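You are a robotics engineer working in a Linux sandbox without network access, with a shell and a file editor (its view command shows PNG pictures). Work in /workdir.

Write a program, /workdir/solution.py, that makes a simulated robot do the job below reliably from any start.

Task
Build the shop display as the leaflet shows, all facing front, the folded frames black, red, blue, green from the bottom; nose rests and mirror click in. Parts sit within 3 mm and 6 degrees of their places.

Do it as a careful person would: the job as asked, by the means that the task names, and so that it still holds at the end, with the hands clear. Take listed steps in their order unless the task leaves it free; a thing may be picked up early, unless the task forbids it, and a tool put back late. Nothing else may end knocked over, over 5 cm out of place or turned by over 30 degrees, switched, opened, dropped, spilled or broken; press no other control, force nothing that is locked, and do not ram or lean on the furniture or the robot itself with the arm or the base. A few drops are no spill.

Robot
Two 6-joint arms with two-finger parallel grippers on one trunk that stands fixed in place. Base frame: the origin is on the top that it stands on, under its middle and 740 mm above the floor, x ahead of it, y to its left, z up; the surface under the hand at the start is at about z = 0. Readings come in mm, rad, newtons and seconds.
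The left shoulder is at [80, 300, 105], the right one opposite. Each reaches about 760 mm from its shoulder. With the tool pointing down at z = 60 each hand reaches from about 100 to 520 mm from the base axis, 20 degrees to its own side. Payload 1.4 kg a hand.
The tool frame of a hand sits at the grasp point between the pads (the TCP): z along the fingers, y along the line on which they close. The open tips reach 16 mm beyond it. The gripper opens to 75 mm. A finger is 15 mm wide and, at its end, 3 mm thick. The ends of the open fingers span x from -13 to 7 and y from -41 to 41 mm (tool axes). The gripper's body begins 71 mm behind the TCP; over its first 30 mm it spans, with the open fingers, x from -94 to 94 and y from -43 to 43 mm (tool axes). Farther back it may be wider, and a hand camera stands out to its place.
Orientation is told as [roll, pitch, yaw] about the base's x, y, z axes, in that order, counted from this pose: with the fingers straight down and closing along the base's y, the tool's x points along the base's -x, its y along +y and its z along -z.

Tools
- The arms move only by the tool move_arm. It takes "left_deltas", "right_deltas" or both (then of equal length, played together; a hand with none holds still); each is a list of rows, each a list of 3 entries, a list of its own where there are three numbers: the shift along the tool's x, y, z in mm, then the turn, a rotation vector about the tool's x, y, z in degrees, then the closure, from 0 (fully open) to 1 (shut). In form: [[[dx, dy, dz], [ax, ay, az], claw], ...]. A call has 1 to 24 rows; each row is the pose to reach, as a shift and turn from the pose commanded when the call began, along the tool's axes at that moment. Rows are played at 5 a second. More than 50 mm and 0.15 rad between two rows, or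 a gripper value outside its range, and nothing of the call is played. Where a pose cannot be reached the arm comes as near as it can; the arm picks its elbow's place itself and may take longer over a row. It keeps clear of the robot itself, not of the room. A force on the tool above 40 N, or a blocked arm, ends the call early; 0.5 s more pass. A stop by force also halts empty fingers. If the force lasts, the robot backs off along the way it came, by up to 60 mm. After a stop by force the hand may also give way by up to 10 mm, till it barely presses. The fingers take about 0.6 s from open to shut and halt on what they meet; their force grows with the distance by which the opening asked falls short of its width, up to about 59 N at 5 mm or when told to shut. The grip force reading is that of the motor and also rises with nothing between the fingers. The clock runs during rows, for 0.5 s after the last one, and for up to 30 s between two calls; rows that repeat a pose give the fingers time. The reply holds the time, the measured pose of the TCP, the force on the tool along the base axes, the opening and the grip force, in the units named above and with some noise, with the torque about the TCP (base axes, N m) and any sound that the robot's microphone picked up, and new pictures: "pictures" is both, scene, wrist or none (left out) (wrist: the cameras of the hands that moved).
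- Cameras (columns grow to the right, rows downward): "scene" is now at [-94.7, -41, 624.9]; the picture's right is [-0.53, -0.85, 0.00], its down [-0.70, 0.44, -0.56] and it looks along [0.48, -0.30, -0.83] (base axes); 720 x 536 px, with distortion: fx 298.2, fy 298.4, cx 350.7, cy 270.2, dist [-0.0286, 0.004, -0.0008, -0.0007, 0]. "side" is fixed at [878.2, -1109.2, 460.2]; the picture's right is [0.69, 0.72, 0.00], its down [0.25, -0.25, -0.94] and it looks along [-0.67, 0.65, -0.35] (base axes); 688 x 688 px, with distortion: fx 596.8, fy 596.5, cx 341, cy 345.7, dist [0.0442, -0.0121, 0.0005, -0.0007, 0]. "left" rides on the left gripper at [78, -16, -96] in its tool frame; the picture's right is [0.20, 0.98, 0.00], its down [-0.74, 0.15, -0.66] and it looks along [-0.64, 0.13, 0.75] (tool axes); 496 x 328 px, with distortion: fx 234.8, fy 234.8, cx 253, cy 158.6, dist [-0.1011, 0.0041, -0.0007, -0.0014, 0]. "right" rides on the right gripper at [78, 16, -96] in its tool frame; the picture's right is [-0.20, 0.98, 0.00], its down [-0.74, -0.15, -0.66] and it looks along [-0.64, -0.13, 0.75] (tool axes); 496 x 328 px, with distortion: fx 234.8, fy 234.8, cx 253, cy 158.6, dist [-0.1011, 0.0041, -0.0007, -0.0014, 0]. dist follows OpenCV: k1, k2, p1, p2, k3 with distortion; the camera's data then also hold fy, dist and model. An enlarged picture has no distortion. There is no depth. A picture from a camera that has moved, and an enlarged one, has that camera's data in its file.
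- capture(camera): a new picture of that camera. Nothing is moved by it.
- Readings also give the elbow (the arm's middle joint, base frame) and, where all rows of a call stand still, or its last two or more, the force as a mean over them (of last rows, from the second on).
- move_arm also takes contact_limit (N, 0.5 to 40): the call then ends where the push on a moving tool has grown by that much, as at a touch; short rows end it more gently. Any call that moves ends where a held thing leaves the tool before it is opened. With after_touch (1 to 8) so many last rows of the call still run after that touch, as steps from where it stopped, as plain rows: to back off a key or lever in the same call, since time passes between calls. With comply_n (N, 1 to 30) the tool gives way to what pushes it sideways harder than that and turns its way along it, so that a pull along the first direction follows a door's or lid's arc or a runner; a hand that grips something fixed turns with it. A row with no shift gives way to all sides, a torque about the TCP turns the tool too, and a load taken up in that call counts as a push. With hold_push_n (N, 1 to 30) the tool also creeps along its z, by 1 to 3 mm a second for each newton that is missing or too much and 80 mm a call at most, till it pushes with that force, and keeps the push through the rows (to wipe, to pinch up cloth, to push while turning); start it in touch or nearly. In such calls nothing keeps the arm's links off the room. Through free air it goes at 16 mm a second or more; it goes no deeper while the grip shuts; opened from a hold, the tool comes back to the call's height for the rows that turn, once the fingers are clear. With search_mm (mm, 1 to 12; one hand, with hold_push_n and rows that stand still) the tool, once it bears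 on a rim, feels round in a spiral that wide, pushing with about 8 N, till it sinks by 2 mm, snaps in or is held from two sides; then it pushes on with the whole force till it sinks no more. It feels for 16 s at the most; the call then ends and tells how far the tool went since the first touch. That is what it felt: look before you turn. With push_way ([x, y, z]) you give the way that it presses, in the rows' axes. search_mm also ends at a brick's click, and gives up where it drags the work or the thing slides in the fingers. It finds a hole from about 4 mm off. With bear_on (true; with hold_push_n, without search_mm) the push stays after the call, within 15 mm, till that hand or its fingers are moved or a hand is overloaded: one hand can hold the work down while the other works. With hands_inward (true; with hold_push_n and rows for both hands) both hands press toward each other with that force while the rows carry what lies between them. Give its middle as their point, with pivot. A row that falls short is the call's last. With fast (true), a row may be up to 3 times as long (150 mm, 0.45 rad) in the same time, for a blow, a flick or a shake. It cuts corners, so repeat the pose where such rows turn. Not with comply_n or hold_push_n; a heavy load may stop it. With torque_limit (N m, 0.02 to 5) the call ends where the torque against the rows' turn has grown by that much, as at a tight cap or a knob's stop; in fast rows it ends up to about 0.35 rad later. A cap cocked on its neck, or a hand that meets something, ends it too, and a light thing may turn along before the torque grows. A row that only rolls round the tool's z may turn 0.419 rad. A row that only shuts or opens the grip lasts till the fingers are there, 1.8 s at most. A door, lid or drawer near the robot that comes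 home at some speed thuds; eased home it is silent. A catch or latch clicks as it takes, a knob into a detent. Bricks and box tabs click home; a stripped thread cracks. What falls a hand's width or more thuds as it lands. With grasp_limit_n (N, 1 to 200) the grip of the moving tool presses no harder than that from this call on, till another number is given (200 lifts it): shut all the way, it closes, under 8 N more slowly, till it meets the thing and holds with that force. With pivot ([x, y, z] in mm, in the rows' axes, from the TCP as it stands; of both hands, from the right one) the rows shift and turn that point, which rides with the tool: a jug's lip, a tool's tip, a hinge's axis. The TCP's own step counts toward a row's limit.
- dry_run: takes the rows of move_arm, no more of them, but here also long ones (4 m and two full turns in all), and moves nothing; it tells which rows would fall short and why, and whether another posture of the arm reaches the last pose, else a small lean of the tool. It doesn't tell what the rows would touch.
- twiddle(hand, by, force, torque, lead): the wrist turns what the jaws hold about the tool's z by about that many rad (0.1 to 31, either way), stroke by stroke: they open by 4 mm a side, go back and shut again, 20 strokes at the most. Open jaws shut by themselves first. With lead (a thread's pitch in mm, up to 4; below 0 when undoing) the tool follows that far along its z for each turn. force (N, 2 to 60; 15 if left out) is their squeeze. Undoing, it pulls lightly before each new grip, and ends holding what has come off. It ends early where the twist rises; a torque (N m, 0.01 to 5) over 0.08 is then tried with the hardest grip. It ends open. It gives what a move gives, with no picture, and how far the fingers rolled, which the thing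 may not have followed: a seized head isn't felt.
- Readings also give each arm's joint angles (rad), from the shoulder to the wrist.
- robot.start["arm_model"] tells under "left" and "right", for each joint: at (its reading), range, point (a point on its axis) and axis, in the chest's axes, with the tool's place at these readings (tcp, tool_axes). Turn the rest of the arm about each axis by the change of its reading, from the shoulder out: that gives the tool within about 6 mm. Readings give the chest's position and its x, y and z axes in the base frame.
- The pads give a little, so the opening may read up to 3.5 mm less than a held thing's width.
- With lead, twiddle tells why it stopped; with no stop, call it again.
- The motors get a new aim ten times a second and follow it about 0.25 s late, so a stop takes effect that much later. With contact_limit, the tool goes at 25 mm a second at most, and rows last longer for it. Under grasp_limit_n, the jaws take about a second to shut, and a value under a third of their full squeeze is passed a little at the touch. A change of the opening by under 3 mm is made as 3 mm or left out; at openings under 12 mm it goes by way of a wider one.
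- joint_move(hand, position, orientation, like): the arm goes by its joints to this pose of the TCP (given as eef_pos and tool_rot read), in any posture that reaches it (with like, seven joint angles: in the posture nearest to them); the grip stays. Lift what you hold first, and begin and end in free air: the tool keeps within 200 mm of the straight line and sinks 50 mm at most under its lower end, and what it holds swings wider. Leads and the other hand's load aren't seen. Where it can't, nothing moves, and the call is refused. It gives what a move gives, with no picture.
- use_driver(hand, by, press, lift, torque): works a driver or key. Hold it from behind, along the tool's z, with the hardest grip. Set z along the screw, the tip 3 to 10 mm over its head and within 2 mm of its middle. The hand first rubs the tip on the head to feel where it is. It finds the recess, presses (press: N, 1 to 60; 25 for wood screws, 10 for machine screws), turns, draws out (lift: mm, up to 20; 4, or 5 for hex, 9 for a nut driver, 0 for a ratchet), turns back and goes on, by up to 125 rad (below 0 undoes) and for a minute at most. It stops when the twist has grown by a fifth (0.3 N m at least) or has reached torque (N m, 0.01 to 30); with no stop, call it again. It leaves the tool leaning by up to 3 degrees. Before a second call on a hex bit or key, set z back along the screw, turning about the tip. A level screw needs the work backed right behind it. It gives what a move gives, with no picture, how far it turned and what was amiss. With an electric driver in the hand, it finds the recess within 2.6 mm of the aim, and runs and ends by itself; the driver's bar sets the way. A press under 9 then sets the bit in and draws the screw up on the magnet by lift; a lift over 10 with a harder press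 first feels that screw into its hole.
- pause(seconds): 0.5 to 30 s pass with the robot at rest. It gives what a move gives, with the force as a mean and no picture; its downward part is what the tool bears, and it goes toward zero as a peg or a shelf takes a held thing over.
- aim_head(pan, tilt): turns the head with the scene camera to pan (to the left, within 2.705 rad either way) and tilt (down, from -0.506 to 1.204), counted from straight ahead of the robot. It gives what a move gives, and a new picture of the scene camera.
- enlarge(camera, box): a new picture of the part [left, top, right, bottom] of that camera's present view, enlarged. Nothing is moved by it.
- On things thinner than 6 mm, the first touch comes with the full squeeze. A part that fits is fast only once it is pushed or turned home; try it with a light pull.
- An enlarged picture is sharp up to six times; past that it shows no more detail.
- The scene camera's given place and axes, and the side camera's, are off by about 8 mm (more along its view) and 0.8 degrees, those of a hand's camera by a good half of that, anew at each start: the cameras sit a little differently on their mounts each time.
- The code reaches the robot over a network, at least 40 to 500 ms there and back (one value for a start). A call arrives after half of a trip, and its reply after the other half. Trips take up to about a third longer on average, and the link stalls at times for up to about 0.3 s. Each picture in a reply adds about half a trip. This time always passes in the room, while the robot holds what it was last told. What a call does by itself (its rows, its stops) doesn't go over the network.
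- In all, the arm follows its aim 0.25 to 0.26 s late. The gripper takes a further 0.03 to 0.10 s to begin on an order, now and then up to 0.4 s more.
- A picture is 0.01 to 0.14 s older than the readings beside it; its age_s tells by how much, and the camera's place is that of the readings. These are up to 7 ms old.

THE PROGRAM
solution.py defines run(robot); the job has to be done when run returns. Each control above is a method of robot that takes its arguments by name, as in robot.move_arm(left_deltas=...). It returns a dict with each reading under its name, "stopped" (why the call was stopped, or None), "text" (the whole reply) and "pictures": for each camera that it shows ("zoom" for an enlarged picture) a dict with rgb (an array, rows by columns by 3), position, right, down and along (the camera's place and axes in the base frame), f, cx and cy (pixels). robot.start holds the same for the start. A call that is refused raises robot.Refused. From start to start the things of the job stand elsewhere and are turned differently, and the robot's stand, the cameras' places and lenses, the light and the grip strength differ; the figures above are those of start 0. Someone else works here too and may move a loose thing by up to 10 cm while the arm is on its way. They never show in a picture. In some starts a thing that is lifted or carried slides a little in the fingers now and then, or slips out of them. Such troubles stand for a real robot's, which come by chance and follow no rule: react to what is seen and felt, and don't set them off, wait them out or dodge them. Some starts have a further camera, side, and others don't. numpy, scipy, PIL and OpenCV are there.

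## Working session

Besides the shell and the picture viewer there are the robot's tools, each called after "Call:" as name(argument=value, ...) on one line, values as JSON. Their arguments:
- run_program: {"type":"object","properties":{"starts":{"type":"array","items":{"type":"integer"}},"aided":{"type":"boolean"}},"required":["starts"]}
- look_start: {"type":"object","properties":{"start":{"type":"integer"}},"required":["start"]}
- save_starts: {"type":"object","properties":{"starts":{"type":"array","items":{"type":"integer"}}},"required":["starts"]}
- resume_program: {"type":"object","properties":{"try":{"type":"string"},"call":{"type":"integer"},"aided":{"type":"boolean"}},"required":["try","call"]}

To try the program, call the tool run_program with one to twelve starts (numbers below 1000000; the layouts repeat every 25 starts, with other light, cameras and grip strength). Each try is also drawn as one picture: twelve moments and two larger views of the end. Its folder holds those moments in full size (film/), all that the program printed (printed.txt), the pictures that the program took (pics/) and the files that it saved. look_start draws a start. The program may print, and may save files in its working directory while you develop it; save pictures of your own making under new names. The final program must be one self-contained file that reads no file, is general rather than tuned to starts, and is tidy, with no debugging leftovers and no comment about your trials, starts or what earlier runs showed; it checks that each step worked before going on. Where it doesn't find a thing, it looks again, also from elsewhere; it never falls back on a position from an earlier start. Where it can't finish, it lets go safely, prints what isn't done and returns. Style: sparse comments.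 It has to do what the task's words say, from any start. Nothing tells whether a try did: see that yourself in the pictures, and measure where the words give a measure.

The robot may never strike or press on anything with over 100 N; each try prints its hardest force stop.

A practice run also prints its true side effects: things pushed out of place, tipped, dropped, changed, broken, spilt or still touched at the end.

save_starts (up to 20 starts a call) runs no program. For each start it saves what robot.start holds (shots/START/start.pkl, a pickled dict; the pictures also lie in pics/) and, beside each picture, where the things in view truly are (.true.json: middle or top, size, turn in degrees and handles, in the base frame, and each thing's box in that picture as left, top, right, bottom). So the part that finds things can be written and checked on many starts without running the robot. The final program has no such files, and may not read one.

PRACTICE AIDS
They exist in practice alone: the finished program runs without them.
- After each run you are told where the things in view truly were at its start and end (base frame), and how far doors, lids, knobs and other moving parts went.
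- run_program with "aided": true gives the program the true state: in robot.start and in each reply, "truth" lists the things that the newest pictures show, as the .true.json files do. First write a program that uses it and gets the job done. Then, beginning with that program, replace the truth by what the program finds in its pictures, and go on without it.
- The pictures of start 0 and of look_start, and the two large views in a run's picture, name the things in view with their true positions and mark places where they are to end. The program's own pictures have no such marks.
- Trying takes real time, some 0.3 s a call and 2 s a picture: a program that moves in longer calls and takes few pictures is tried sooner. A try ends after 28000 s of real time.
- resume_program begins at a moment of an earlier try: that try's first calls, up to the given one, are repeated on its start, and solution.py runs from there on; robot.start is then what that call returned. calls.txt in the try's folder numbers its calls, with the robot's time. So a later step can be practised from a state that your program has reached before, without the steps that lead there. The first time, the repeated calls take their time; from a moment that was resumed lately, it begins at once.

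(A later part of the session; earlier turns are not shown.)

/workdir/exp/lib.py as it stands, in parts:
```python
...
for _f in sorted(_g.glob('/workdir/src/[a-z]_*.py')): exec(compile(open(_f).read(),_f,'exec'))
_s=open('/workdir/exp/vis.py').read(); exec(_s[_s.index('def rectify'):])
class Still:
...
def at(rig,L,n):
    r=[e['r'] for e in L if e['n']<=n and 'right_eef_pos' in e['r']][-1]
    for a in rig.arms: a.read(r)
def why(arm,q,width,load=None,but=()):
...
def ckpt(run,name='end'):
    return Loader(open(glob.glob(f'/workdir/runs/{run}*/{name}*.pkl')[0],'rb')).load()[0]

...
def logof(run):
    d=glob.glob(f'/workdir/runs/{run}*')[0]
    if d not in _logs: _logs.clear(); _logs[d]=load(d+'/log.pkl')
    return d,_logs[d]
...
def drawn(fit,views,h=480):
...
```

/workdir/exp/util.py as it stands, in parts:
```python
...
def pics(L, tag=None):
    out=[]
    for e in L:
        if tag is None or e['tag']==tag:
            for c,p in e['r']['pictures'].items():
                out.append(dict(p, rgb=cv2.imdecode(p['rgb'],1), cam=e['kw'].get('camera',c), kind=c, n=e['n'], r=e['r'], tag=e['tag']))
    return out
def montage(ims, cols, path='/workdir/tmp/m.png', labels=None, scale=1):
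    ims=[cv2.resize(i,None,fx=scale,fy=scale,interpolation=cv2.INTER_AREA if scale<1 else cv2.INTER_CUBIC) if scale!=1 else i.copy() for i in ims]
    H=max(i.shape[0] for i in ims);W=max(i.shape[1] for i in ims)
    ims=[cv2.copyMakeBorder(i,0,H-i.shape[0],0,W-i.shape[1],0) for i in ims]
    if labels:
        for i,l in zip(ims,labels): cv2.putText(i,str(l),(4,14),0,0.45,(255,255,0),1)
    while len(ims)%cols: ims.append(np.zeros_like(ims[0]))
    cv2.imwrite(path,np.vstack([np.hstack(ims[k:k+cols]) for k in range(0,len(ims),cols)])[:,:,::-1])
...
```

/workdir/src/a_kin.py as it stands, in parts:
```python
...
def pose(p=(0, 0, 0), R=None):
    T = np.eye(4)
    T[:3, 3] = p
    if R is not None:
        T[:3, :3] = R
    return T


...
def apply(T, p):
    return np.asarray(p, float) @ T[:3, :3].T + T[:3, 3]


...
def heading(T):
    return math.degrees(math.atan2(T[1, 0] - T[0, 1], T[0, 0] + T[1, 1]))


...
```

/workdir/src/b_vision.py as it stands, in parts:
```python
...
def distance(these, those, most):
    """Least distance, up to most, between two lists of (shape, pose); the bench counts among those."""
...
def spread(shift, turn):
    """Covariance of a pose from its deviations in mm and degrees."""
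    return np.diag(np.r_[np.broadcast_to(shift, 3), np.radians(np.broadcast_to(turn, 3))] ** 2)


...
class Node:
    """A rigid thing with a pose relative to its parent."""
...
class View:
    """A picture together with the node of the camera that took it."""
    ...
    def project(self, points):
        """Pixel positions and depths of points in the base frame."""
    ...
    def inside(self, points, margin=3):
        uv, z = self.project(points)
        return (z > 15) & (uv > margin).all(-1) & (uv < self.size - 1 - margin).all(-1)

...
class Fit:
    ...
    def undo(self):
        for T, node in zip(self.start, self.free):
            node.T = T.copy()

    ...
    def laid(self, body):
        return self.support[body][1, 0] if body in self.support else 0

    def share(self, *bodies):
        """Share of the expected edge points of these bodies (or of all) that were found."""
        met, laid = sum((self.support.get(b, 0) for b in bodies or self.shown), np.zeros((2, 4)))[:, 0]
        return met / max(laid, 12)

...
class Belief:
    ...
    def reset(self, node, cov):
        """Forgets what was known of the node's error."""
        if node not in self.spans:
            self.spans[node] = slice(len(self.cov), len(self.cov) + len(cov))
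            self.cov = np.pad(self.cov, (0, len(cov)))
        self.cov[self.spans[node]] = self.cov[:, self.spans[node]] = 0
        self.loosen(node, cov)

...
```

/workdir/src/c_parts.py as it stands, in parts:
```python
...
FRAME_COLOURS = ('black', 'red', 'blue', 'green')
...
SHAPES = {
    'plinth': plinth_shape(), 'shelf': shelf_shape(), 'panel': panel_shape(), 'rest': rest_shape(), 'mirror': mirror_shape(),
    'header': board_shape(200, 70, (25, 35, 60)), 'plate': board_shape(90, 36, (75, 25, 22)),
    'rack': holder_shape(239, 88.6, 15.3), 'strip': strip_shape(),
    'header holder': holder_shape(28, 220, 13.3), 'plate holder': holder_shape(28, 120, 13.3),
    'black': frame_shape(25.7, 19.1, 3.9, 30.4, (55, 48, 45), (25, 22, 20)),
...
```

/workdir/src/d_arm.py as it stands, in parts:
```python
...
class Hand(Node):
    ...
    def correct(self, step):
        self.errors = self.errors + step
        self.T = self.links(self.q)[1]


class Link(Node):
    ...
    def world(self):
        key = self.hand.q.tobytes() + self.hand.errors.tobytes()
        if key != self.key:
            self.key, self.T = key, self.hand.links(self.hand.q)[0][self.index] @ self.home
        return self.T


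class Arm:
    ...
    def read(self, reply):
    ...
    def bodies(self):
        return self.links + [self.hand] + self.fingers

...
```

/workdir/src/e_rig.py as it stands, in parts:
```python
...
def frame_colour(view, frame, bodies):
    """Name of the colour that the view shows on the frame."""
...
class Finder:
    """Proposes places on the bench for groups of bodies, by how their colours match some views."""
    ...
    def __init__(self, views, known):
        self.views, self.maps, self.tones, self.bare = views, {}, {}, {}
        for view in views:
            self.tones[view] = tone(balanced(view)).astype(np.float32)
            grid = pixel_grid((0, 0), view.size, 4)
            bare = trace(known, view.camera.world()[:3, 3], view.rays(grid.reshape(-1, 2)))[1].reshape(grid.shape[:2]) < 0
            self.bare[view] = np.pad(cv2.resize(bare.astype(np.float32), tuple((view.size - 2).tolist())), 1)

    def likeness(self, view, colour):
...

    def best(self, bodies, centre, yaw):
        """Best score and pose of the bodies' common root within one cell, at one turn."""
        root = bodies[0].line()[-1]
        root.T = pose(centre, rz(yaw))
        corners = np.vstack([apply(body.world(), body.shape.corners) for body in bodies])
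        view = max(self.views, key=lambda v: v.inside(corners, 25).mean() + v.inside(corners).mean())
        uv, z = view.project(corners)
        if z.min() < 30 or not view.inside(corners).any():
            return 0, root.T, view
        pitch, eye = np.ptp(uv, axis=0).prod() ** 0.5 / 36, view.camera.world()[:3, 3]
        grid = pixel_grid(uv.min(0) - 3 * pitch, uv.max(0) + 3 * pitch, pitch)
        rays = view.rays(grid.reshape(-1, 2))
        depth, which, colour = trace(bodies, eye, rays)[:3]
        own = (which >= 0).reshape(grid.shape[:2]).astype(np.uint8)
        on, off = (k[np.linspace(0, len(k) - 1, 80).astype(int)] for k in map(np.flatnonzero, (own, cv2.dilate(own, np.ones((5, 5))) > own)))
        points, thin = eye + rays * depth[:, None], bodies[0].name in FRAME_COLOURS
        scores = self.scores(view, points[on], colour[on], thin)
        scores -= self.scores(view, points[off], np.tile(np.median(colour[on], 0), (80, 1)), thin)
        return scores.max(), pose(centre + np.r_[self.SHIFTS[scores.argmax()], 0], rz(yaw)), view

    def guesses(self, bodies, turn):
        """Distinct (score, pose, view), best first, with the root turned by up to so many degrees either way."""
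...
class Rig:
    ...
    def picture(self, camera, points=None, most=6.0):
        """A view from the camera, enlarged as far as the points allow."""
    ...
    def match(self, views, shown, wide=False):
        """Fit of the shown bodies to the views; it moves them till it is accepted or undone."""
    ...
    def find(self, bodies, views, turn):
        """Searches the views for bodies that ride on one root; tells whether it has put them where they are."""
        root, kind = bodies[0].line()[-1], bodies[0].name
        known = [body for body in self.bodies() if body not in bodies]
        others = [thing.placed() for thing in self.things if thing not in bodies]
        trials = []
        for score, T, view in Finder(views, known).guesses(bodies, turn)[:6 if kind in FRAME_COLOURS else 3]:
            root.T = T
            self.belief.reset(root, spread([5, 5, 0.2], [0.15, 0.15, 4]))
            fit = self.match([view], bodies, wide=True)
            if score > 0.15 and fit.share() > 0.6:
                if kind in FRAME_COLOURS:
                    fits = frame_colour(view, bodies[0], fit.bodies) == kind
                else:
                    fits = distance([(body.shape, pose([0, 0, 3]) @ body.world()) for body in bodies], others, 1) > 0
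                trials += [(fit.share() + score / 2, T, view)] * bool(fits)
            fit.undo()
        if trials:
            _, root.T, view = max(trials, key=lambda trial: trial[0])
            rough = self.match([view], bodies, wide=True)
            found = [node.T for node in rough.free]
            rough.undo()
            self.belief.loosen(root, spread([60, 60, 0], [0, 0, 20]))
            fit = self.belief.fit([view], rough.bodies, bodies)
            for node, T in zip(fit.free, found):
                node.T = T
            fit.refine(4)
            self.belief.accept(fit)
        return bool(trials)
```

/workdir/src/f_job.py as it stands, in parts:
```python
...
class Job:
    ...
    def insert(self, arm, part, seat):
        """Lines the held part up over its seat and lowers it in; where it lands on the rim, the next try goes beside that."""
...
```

View /workdir/tmp/m.png

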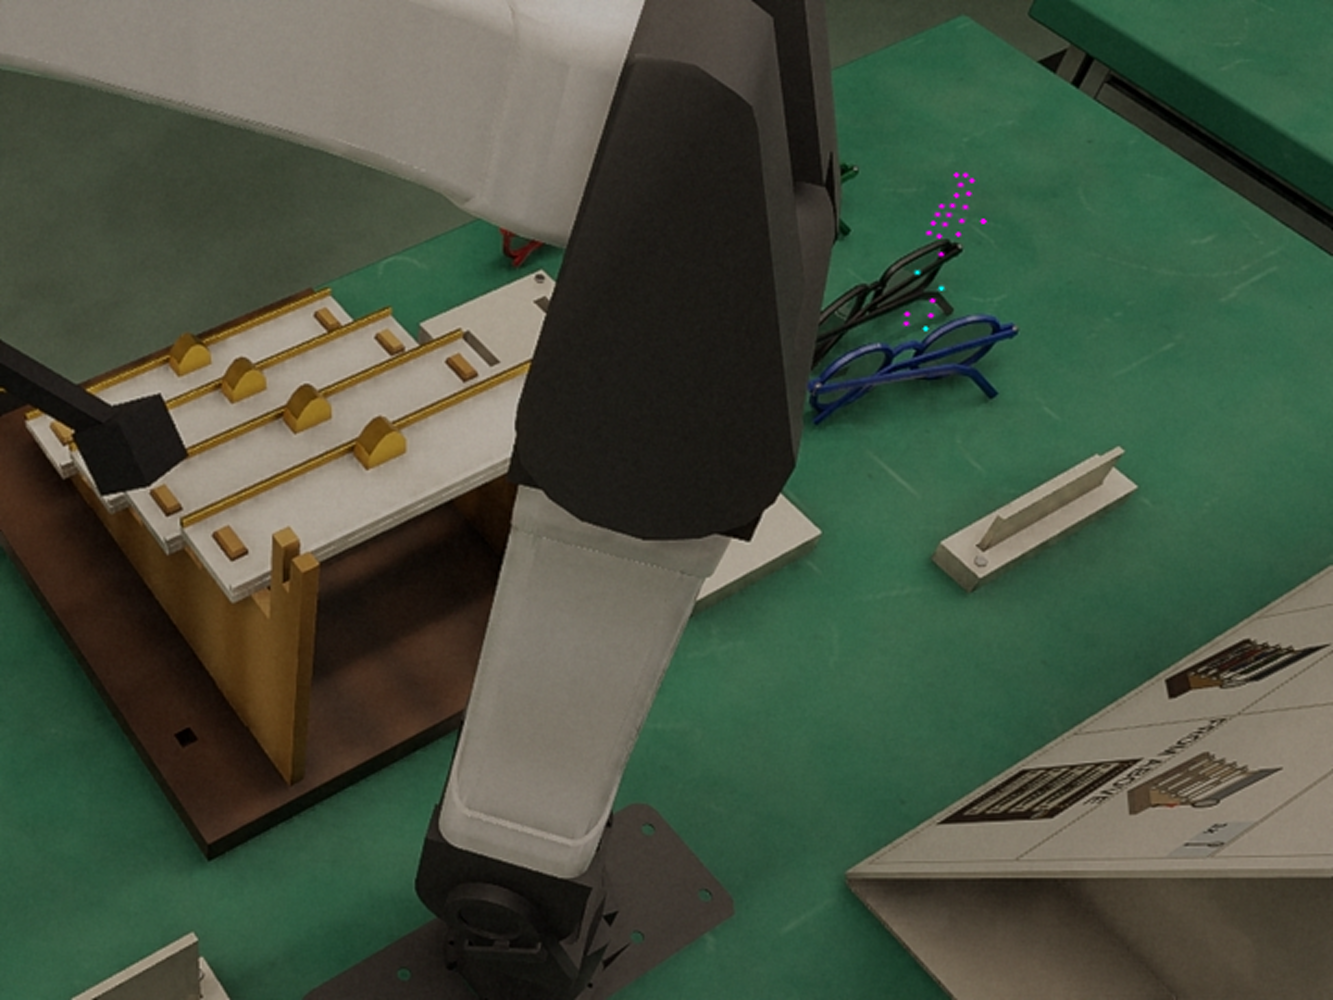

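```bash
cd /workdir && python - <<'E'
s=open('src/e_rig.py').read()
s=s.replace("""        view = max(self.views, key=lambda v: v.inside(corners, 25).mean() + v.inside(corners).mean())
""","""        view = max(self.views, key=lambda view: self.exposure(view, corners))
""")
s=s.replace('''    def best(self, bodies, centre, yaw):''','''    def exposure(self, view, points):
        """How well the view shows these points."""
        clear = view.read(view.project(points[None])[0], self.bare[view])[0] * view.inside(points)
        return clear.mean() + 0.2 * view.inside(points, 25).mean()

    def best(self, bodies, centre, yaw):''')
open('src/e_rig.py','w').write(s)
E
cd exp; cat > /tmp/t.py <<'E'
import sys; sys.path.insert(0,'/workdir/exp')
from lib import *
import time
L=logof('014')[1]
P={p['n']:p for p in pics([e for e in L if 443<e['n']<=492])}
for n0 in (448,453,458):
    job=ckpt('014'); rig=job.rig
    del rig.things[-3:]
    at(rig,L,n0)
    views=[View(P[n],rig.head) for n in (n0,n0+1,n0+2)]+[View(P[n0+3],rig.right.camera)]
    for kind in FRAME_COLOURS:
        root=Node(kind,SHAPES[kind]); t=time.time()
        ok=rig.find([root],views,35)
        if ok: rig.things.append(root)
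        print(n0,kind,ok,root.T[:3,3],round(heading(root.T),1),round(time.time()-t,1))
E
python /tmp/t.py
```

```text
448 black True [ 271.19 -718.51    0.  ] 4.5 1.9
448 red True [ 434.25 -637.05   -0.  ] 0.6 1.9
448 blue True [ 224.37 -697.86    0.  ] -12.3 2.0
448 green False [ 457. -299.    0.] -21.9 2.0
453 black True [ 272.92 -717.7     0.  ] 4.7 1.9
453 red True [ 433.41 -635.79    0.  ] -0.0 2.0
453 blue True [ 226.   -697.43    0.  ] -11.8 2.0
453 green False [ 272.5 -717.5    0. ] 5.5 1.9
458 black True [ 272.74 -721.13   -0.  ] 3.8 1.9
458 red True [ 434.16 -636.94   -0.  ] 0.5 1.8
458 blue True [ 225.56 -698.08   -0.  ] -12.3 1.9
458 green False [ 466. -407.    0.] 5.5 2.0
```

```bash
cd /workdir/exp && cat > /tmp/t.py <<'E'
import sys; sys.path.insert(0,'/workdir/exp')
from lib import *
import time
L=logof('014')[1]
P={p['n']:p for p in pics([e for e in L if 443<e['n']<=492])}
ims=[]
for n0 in (448,453,458):
    job=ckpt('014'); rig=job.rig
    at(rig,L,n0)
    views=[View(P[n],rig.head) for n in (n0,n0+1,n0+2)]+[View(P[n0+3],rig.right.camera)]
    root=Node('green',SHAPES['green']); bodies=[root]
    F=Finder(views,rig.bodies())
    G=F.guesses(bodies,35)[:3]
    G.append(F.best(bodies,np.array([363,-722,0.]),3))
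    for score,T,view in G:
        root.T=T; rig.belief.reset(root, spread([5, 5, 0.2], [0.15, 0.15, 4]))
        fit=rig.match([view],bodies,wide=True)
        print(n0,round(score,2),T[:3,3],round(heading(T)),views.index(view),'->',root.T[:3,3],round(fit.share(),2),fit.laid(root),frame_colour(view,root,fit.bodies))
        im=drawn(fit,[view],984)
        fit.undo()
    ims.append(im[100:600,300:1500])
montage(ims,1)
E
python /tmp/t.py
```

```text
448 0.15 [ 461.5 -326.     0. ] -5 1 -> [ 459.11 -324.75   -0.01] 0.25 11.0 black
448 0.15 [ 272.5 -722.     0. ] 5 3 -> [ 272.5 -722.     0. ] 0.0 0 None
448 0.15 [ 461.5 -272.     0. ] -5 1 -> [ 461.58 -272.78    0.  ] 0.18 17.0 black
448 0.06 [ 358.5 -722.     0. ] 3 3 -> [ 357.72 -721.65   -0.  ] 0.56 16.0 green
453 0.16 [ 272.5 -713.     0. ] 5 3 -> [ 272.46 -713.56    0.  ] 0.75 11.0 black
453 0.15 [ 461.5 -299.     0. ] -5 1 -> [ 462.03 -299.4     0.  ] 0.21 14.0 black
453 0.14 [ 461.5 -272.     0. ] -5 1 -> [ 461.93 -271.39    0.  ] 0.12 16.0 black
453 0.09 [ 358.5 -717.5    0. ] 3 3 -> [ 358.77 -718.41    0.  ] 0.58 26.0 green
458 0.2 [ 434.5 -636.5    0. ] 0 0 -> [ 435.04 -635.71   -0.  ] 0.72 18.0 black
458 0.16 [ 430. -659.    0.] 11 0 -> [ 429.97 -657.48   -0.  ] 0.21 33.0 black
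458 0.14 [ 457. -299.    0.] -22 1 -> [ 455.45 -299.8    -0.  ] 0.38 13.0 black
458 0.17 [ 358.5 -722.     0. ] 3 3 -> [ 358.52 -722.07    0.  ] 0.76 33.0 green
```

View /workdir/tmp/m.png

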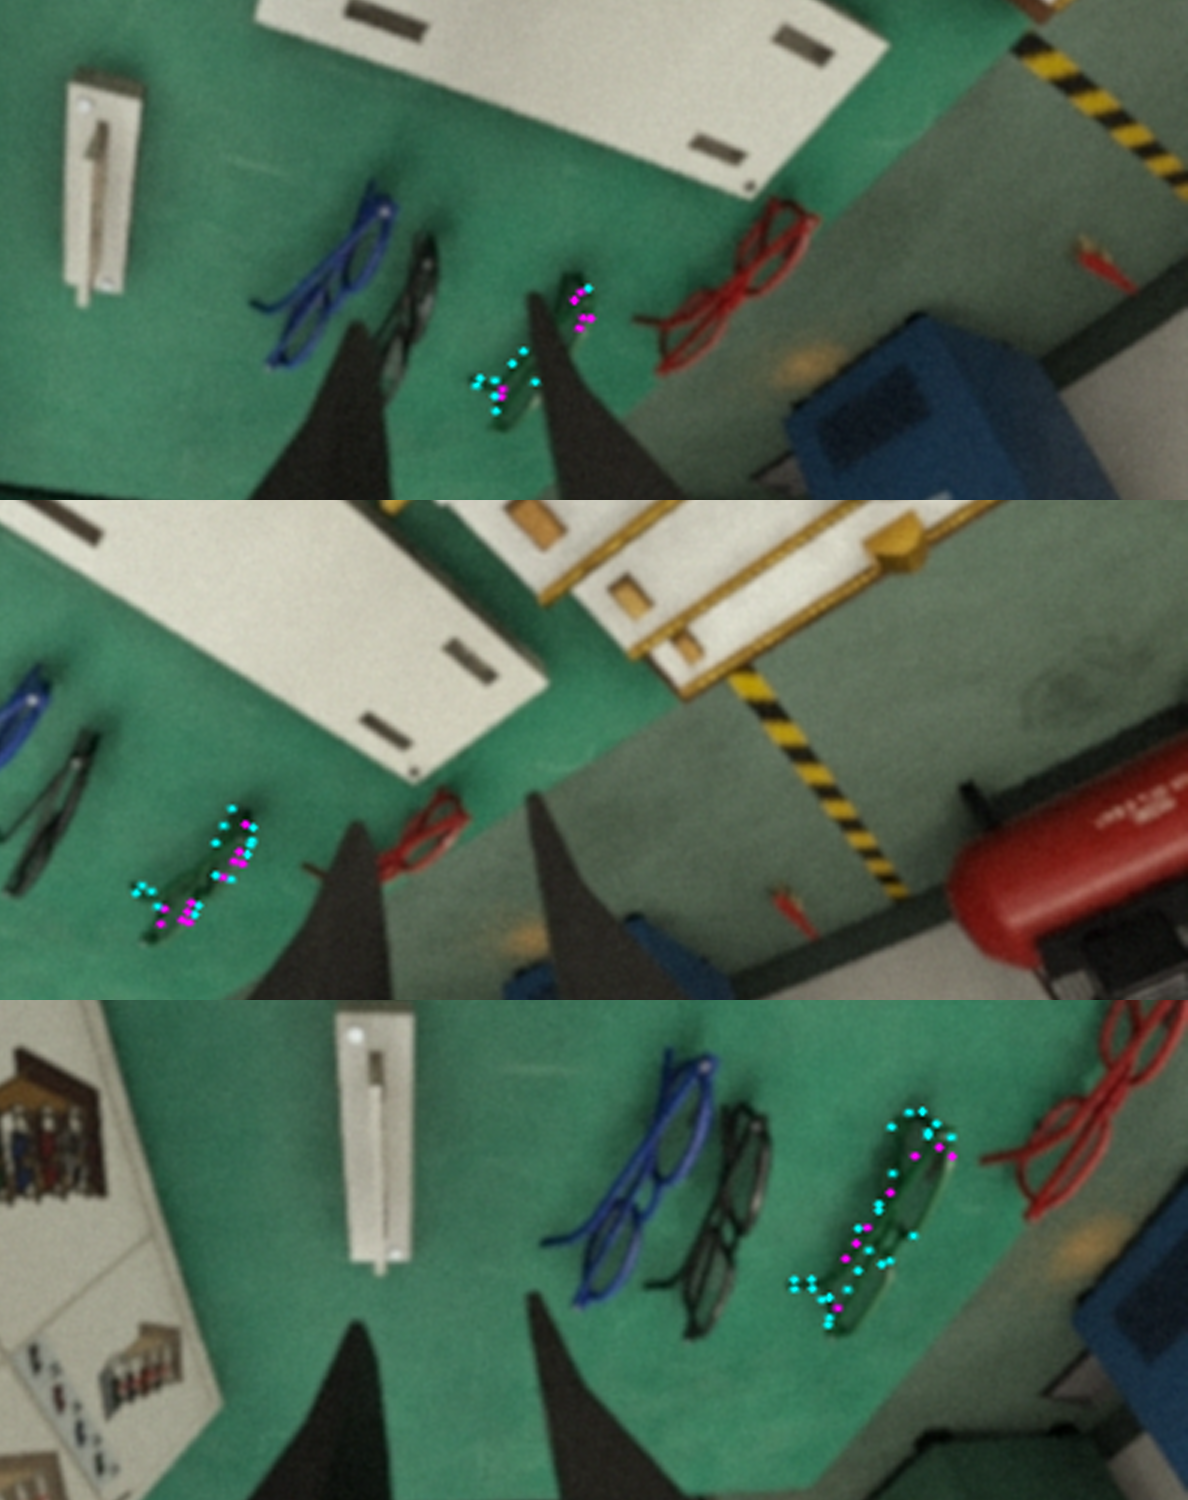

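```bash
cd /workdir && python - <<'E'
s=open('src/e_rig.py').read()
s=s.replace("""        self.views, self.maps, self.tones, self.bare = views, {}, {}, {}
""","""        self.views, self.maps, self.tones, self.bare = views, {}, {}, {}
        known = [Node(body.name, body.shape.hull, body.world()) for body in known]
""")
s=s.replace("""            self.bare[view] = np.pad(cv2.resize(bare.astype(np.float32), tuple((view.size - 2).tolist())), 1)
""","""            bare = cv2.erode(cv2.resize(bare.astype(np.float32), tuple((view.size - 2).tolist())), np.ones((3, 3)))
            self.bare[view] = np.pad(bare, 1)
""")
old=s[s.index("        for score, T, view in Finder(views"):s.index("        if trials:")]
s=s.replace(old,'''        for score, T, view in Finder(views, known).guesses(bodies, turn)[:6 if thin else 3]:
            if score < (0.06 if thin else 0.15) or any(trial[0] > 1 for trial in trials):
                break
            root.T = T
            if thin:
                view = self.picture(view.camera, apply(T, bodies[0].shape.hull.corners * 1.2), 4)
            self.belief.reset(root, spread([5, 5, 0.2], [0.15, 0.15, 4]))
            fit = self.match([view], bodies, wide=True)
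            clear = distance([(body.shape, pose([0, 0, 3]) @ body.world()) for body in bodies], others, 1) > (-6 if thin else 0)
            if fit.share() > 0.6 and clear and (not thin or frame_colour(view, bodies[0], fit.bodies) == kind):
                trials.append((fit.share() + score / 2 + 0.2 * thin, T, view))
            fit.undo()
''')
s=s.replace("        trials = []\n","        trials, thin = [], kind in FRAME_COLOURS\n")
open('src/e_rig.py','w').write(s)
E
cd exp; cat > /tmp/t.py <<'E'
import sys; sys.path.insert(0,'/workdir/exp')
from lib import *
job=ckpt('014'); rig=job.rig; arm=rig.right
F=np.array([(x,y,0) for x in (170,300,440) for y in (-630,-740)])
for q in ([-1.15,0.5,0.95,1.25,1.57,0],[-1.15,0.6,0.75,1.2,1.57,0],[-0.95,0.6,0.75,1.2,1.57,0],[-1.3,0.5,0.95,1.2,1.57,0],[1.3,0.5,1.0,1.5,1.57,0],[1.1,0.7,0.5,1.3,1.57,0]):
    q=np.array(q,float); arm.hand.q=q; arm.hand.correct(np.zeros(30))
    print(q,arm.hand.T[:3,3],arm.camera.world()[:3,3],why(arm,q,30)); print('    ',rig.wide[arm.camera].project(F)[0].round().tolist())
E
python /tmp/t.py
```

```text
[-1.15  0.5   0.95  1.25  1.57  0.  ] [ 234.17 -709.33  186.23] [ 201.04 -599.79  238.37] m0.29(J4) 
     [[160.0, -131.0], [158.0, 1.0], [329.0, -93.0], [282.0, 21.0], [443.0, -35.0], [380.0, 44.0]]
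[-1.15  0.6   0.75  1.2   1.57  0.  ] [ 251.72 -752.86  206.66] [ 216.4  -637.29  241.45] m0.34(J4) 
     [[5.0, -617.0], [122.0, -89.0], [347.0, -282.0], [276.0, -65.0], [485.0, -146.0], [392.0, -27.0]]
[-0.95  0.6   0.75  1.2   1.57  0.  ] [ 337.97 -705.95  208.04] [ 280.4  -599.58  242.47] m0.34(J4) 
     [[-305.0, -721.0], [16.0, -75.0], [209.0, -192.0], [169.0, -43.0], [361.0, -88.0], [292.0, 2.0]]
[-1.3   0.5   0.95  1.2   1.57  0.  ] [ 173.72 -741.84  188.32] [ 156.82 -626.33  235.07] m0.34(J4) 
     [[226.0, -213.0], [222.0, -32.0], [413.0, -160.0], [353.0, -20.0], [553.0, -120.0], [452.0, 0.0]]
[1.3  0.5  1.   1.5  1.57 0.  ] [169.89  61.5  165.3 ] [129.53 -23.74 248.49] m0.04(J4) f1-mirror:5.1
     [[-168122.0, -287258.0], [-213285.0, -354197.0], [-258429.0, -295753.0], [-312837.0, -364615.0], [-372188.0, -299059.0], [-436552.0, -369994.0]]
[1.1  0.7  0.5  1.3  1.57 0.  ] [300.02 145.18 226.93] [230.68  44.26 255.6 ] m0.24(J4) 
     [[-186747.0, -183672.0], [-238883.0, -208875.0], [-269760.0, -188603.0], [-330589.0, -213418.0], [-373444.0, -190069.0], [-443636.0, -214468.0]]
```

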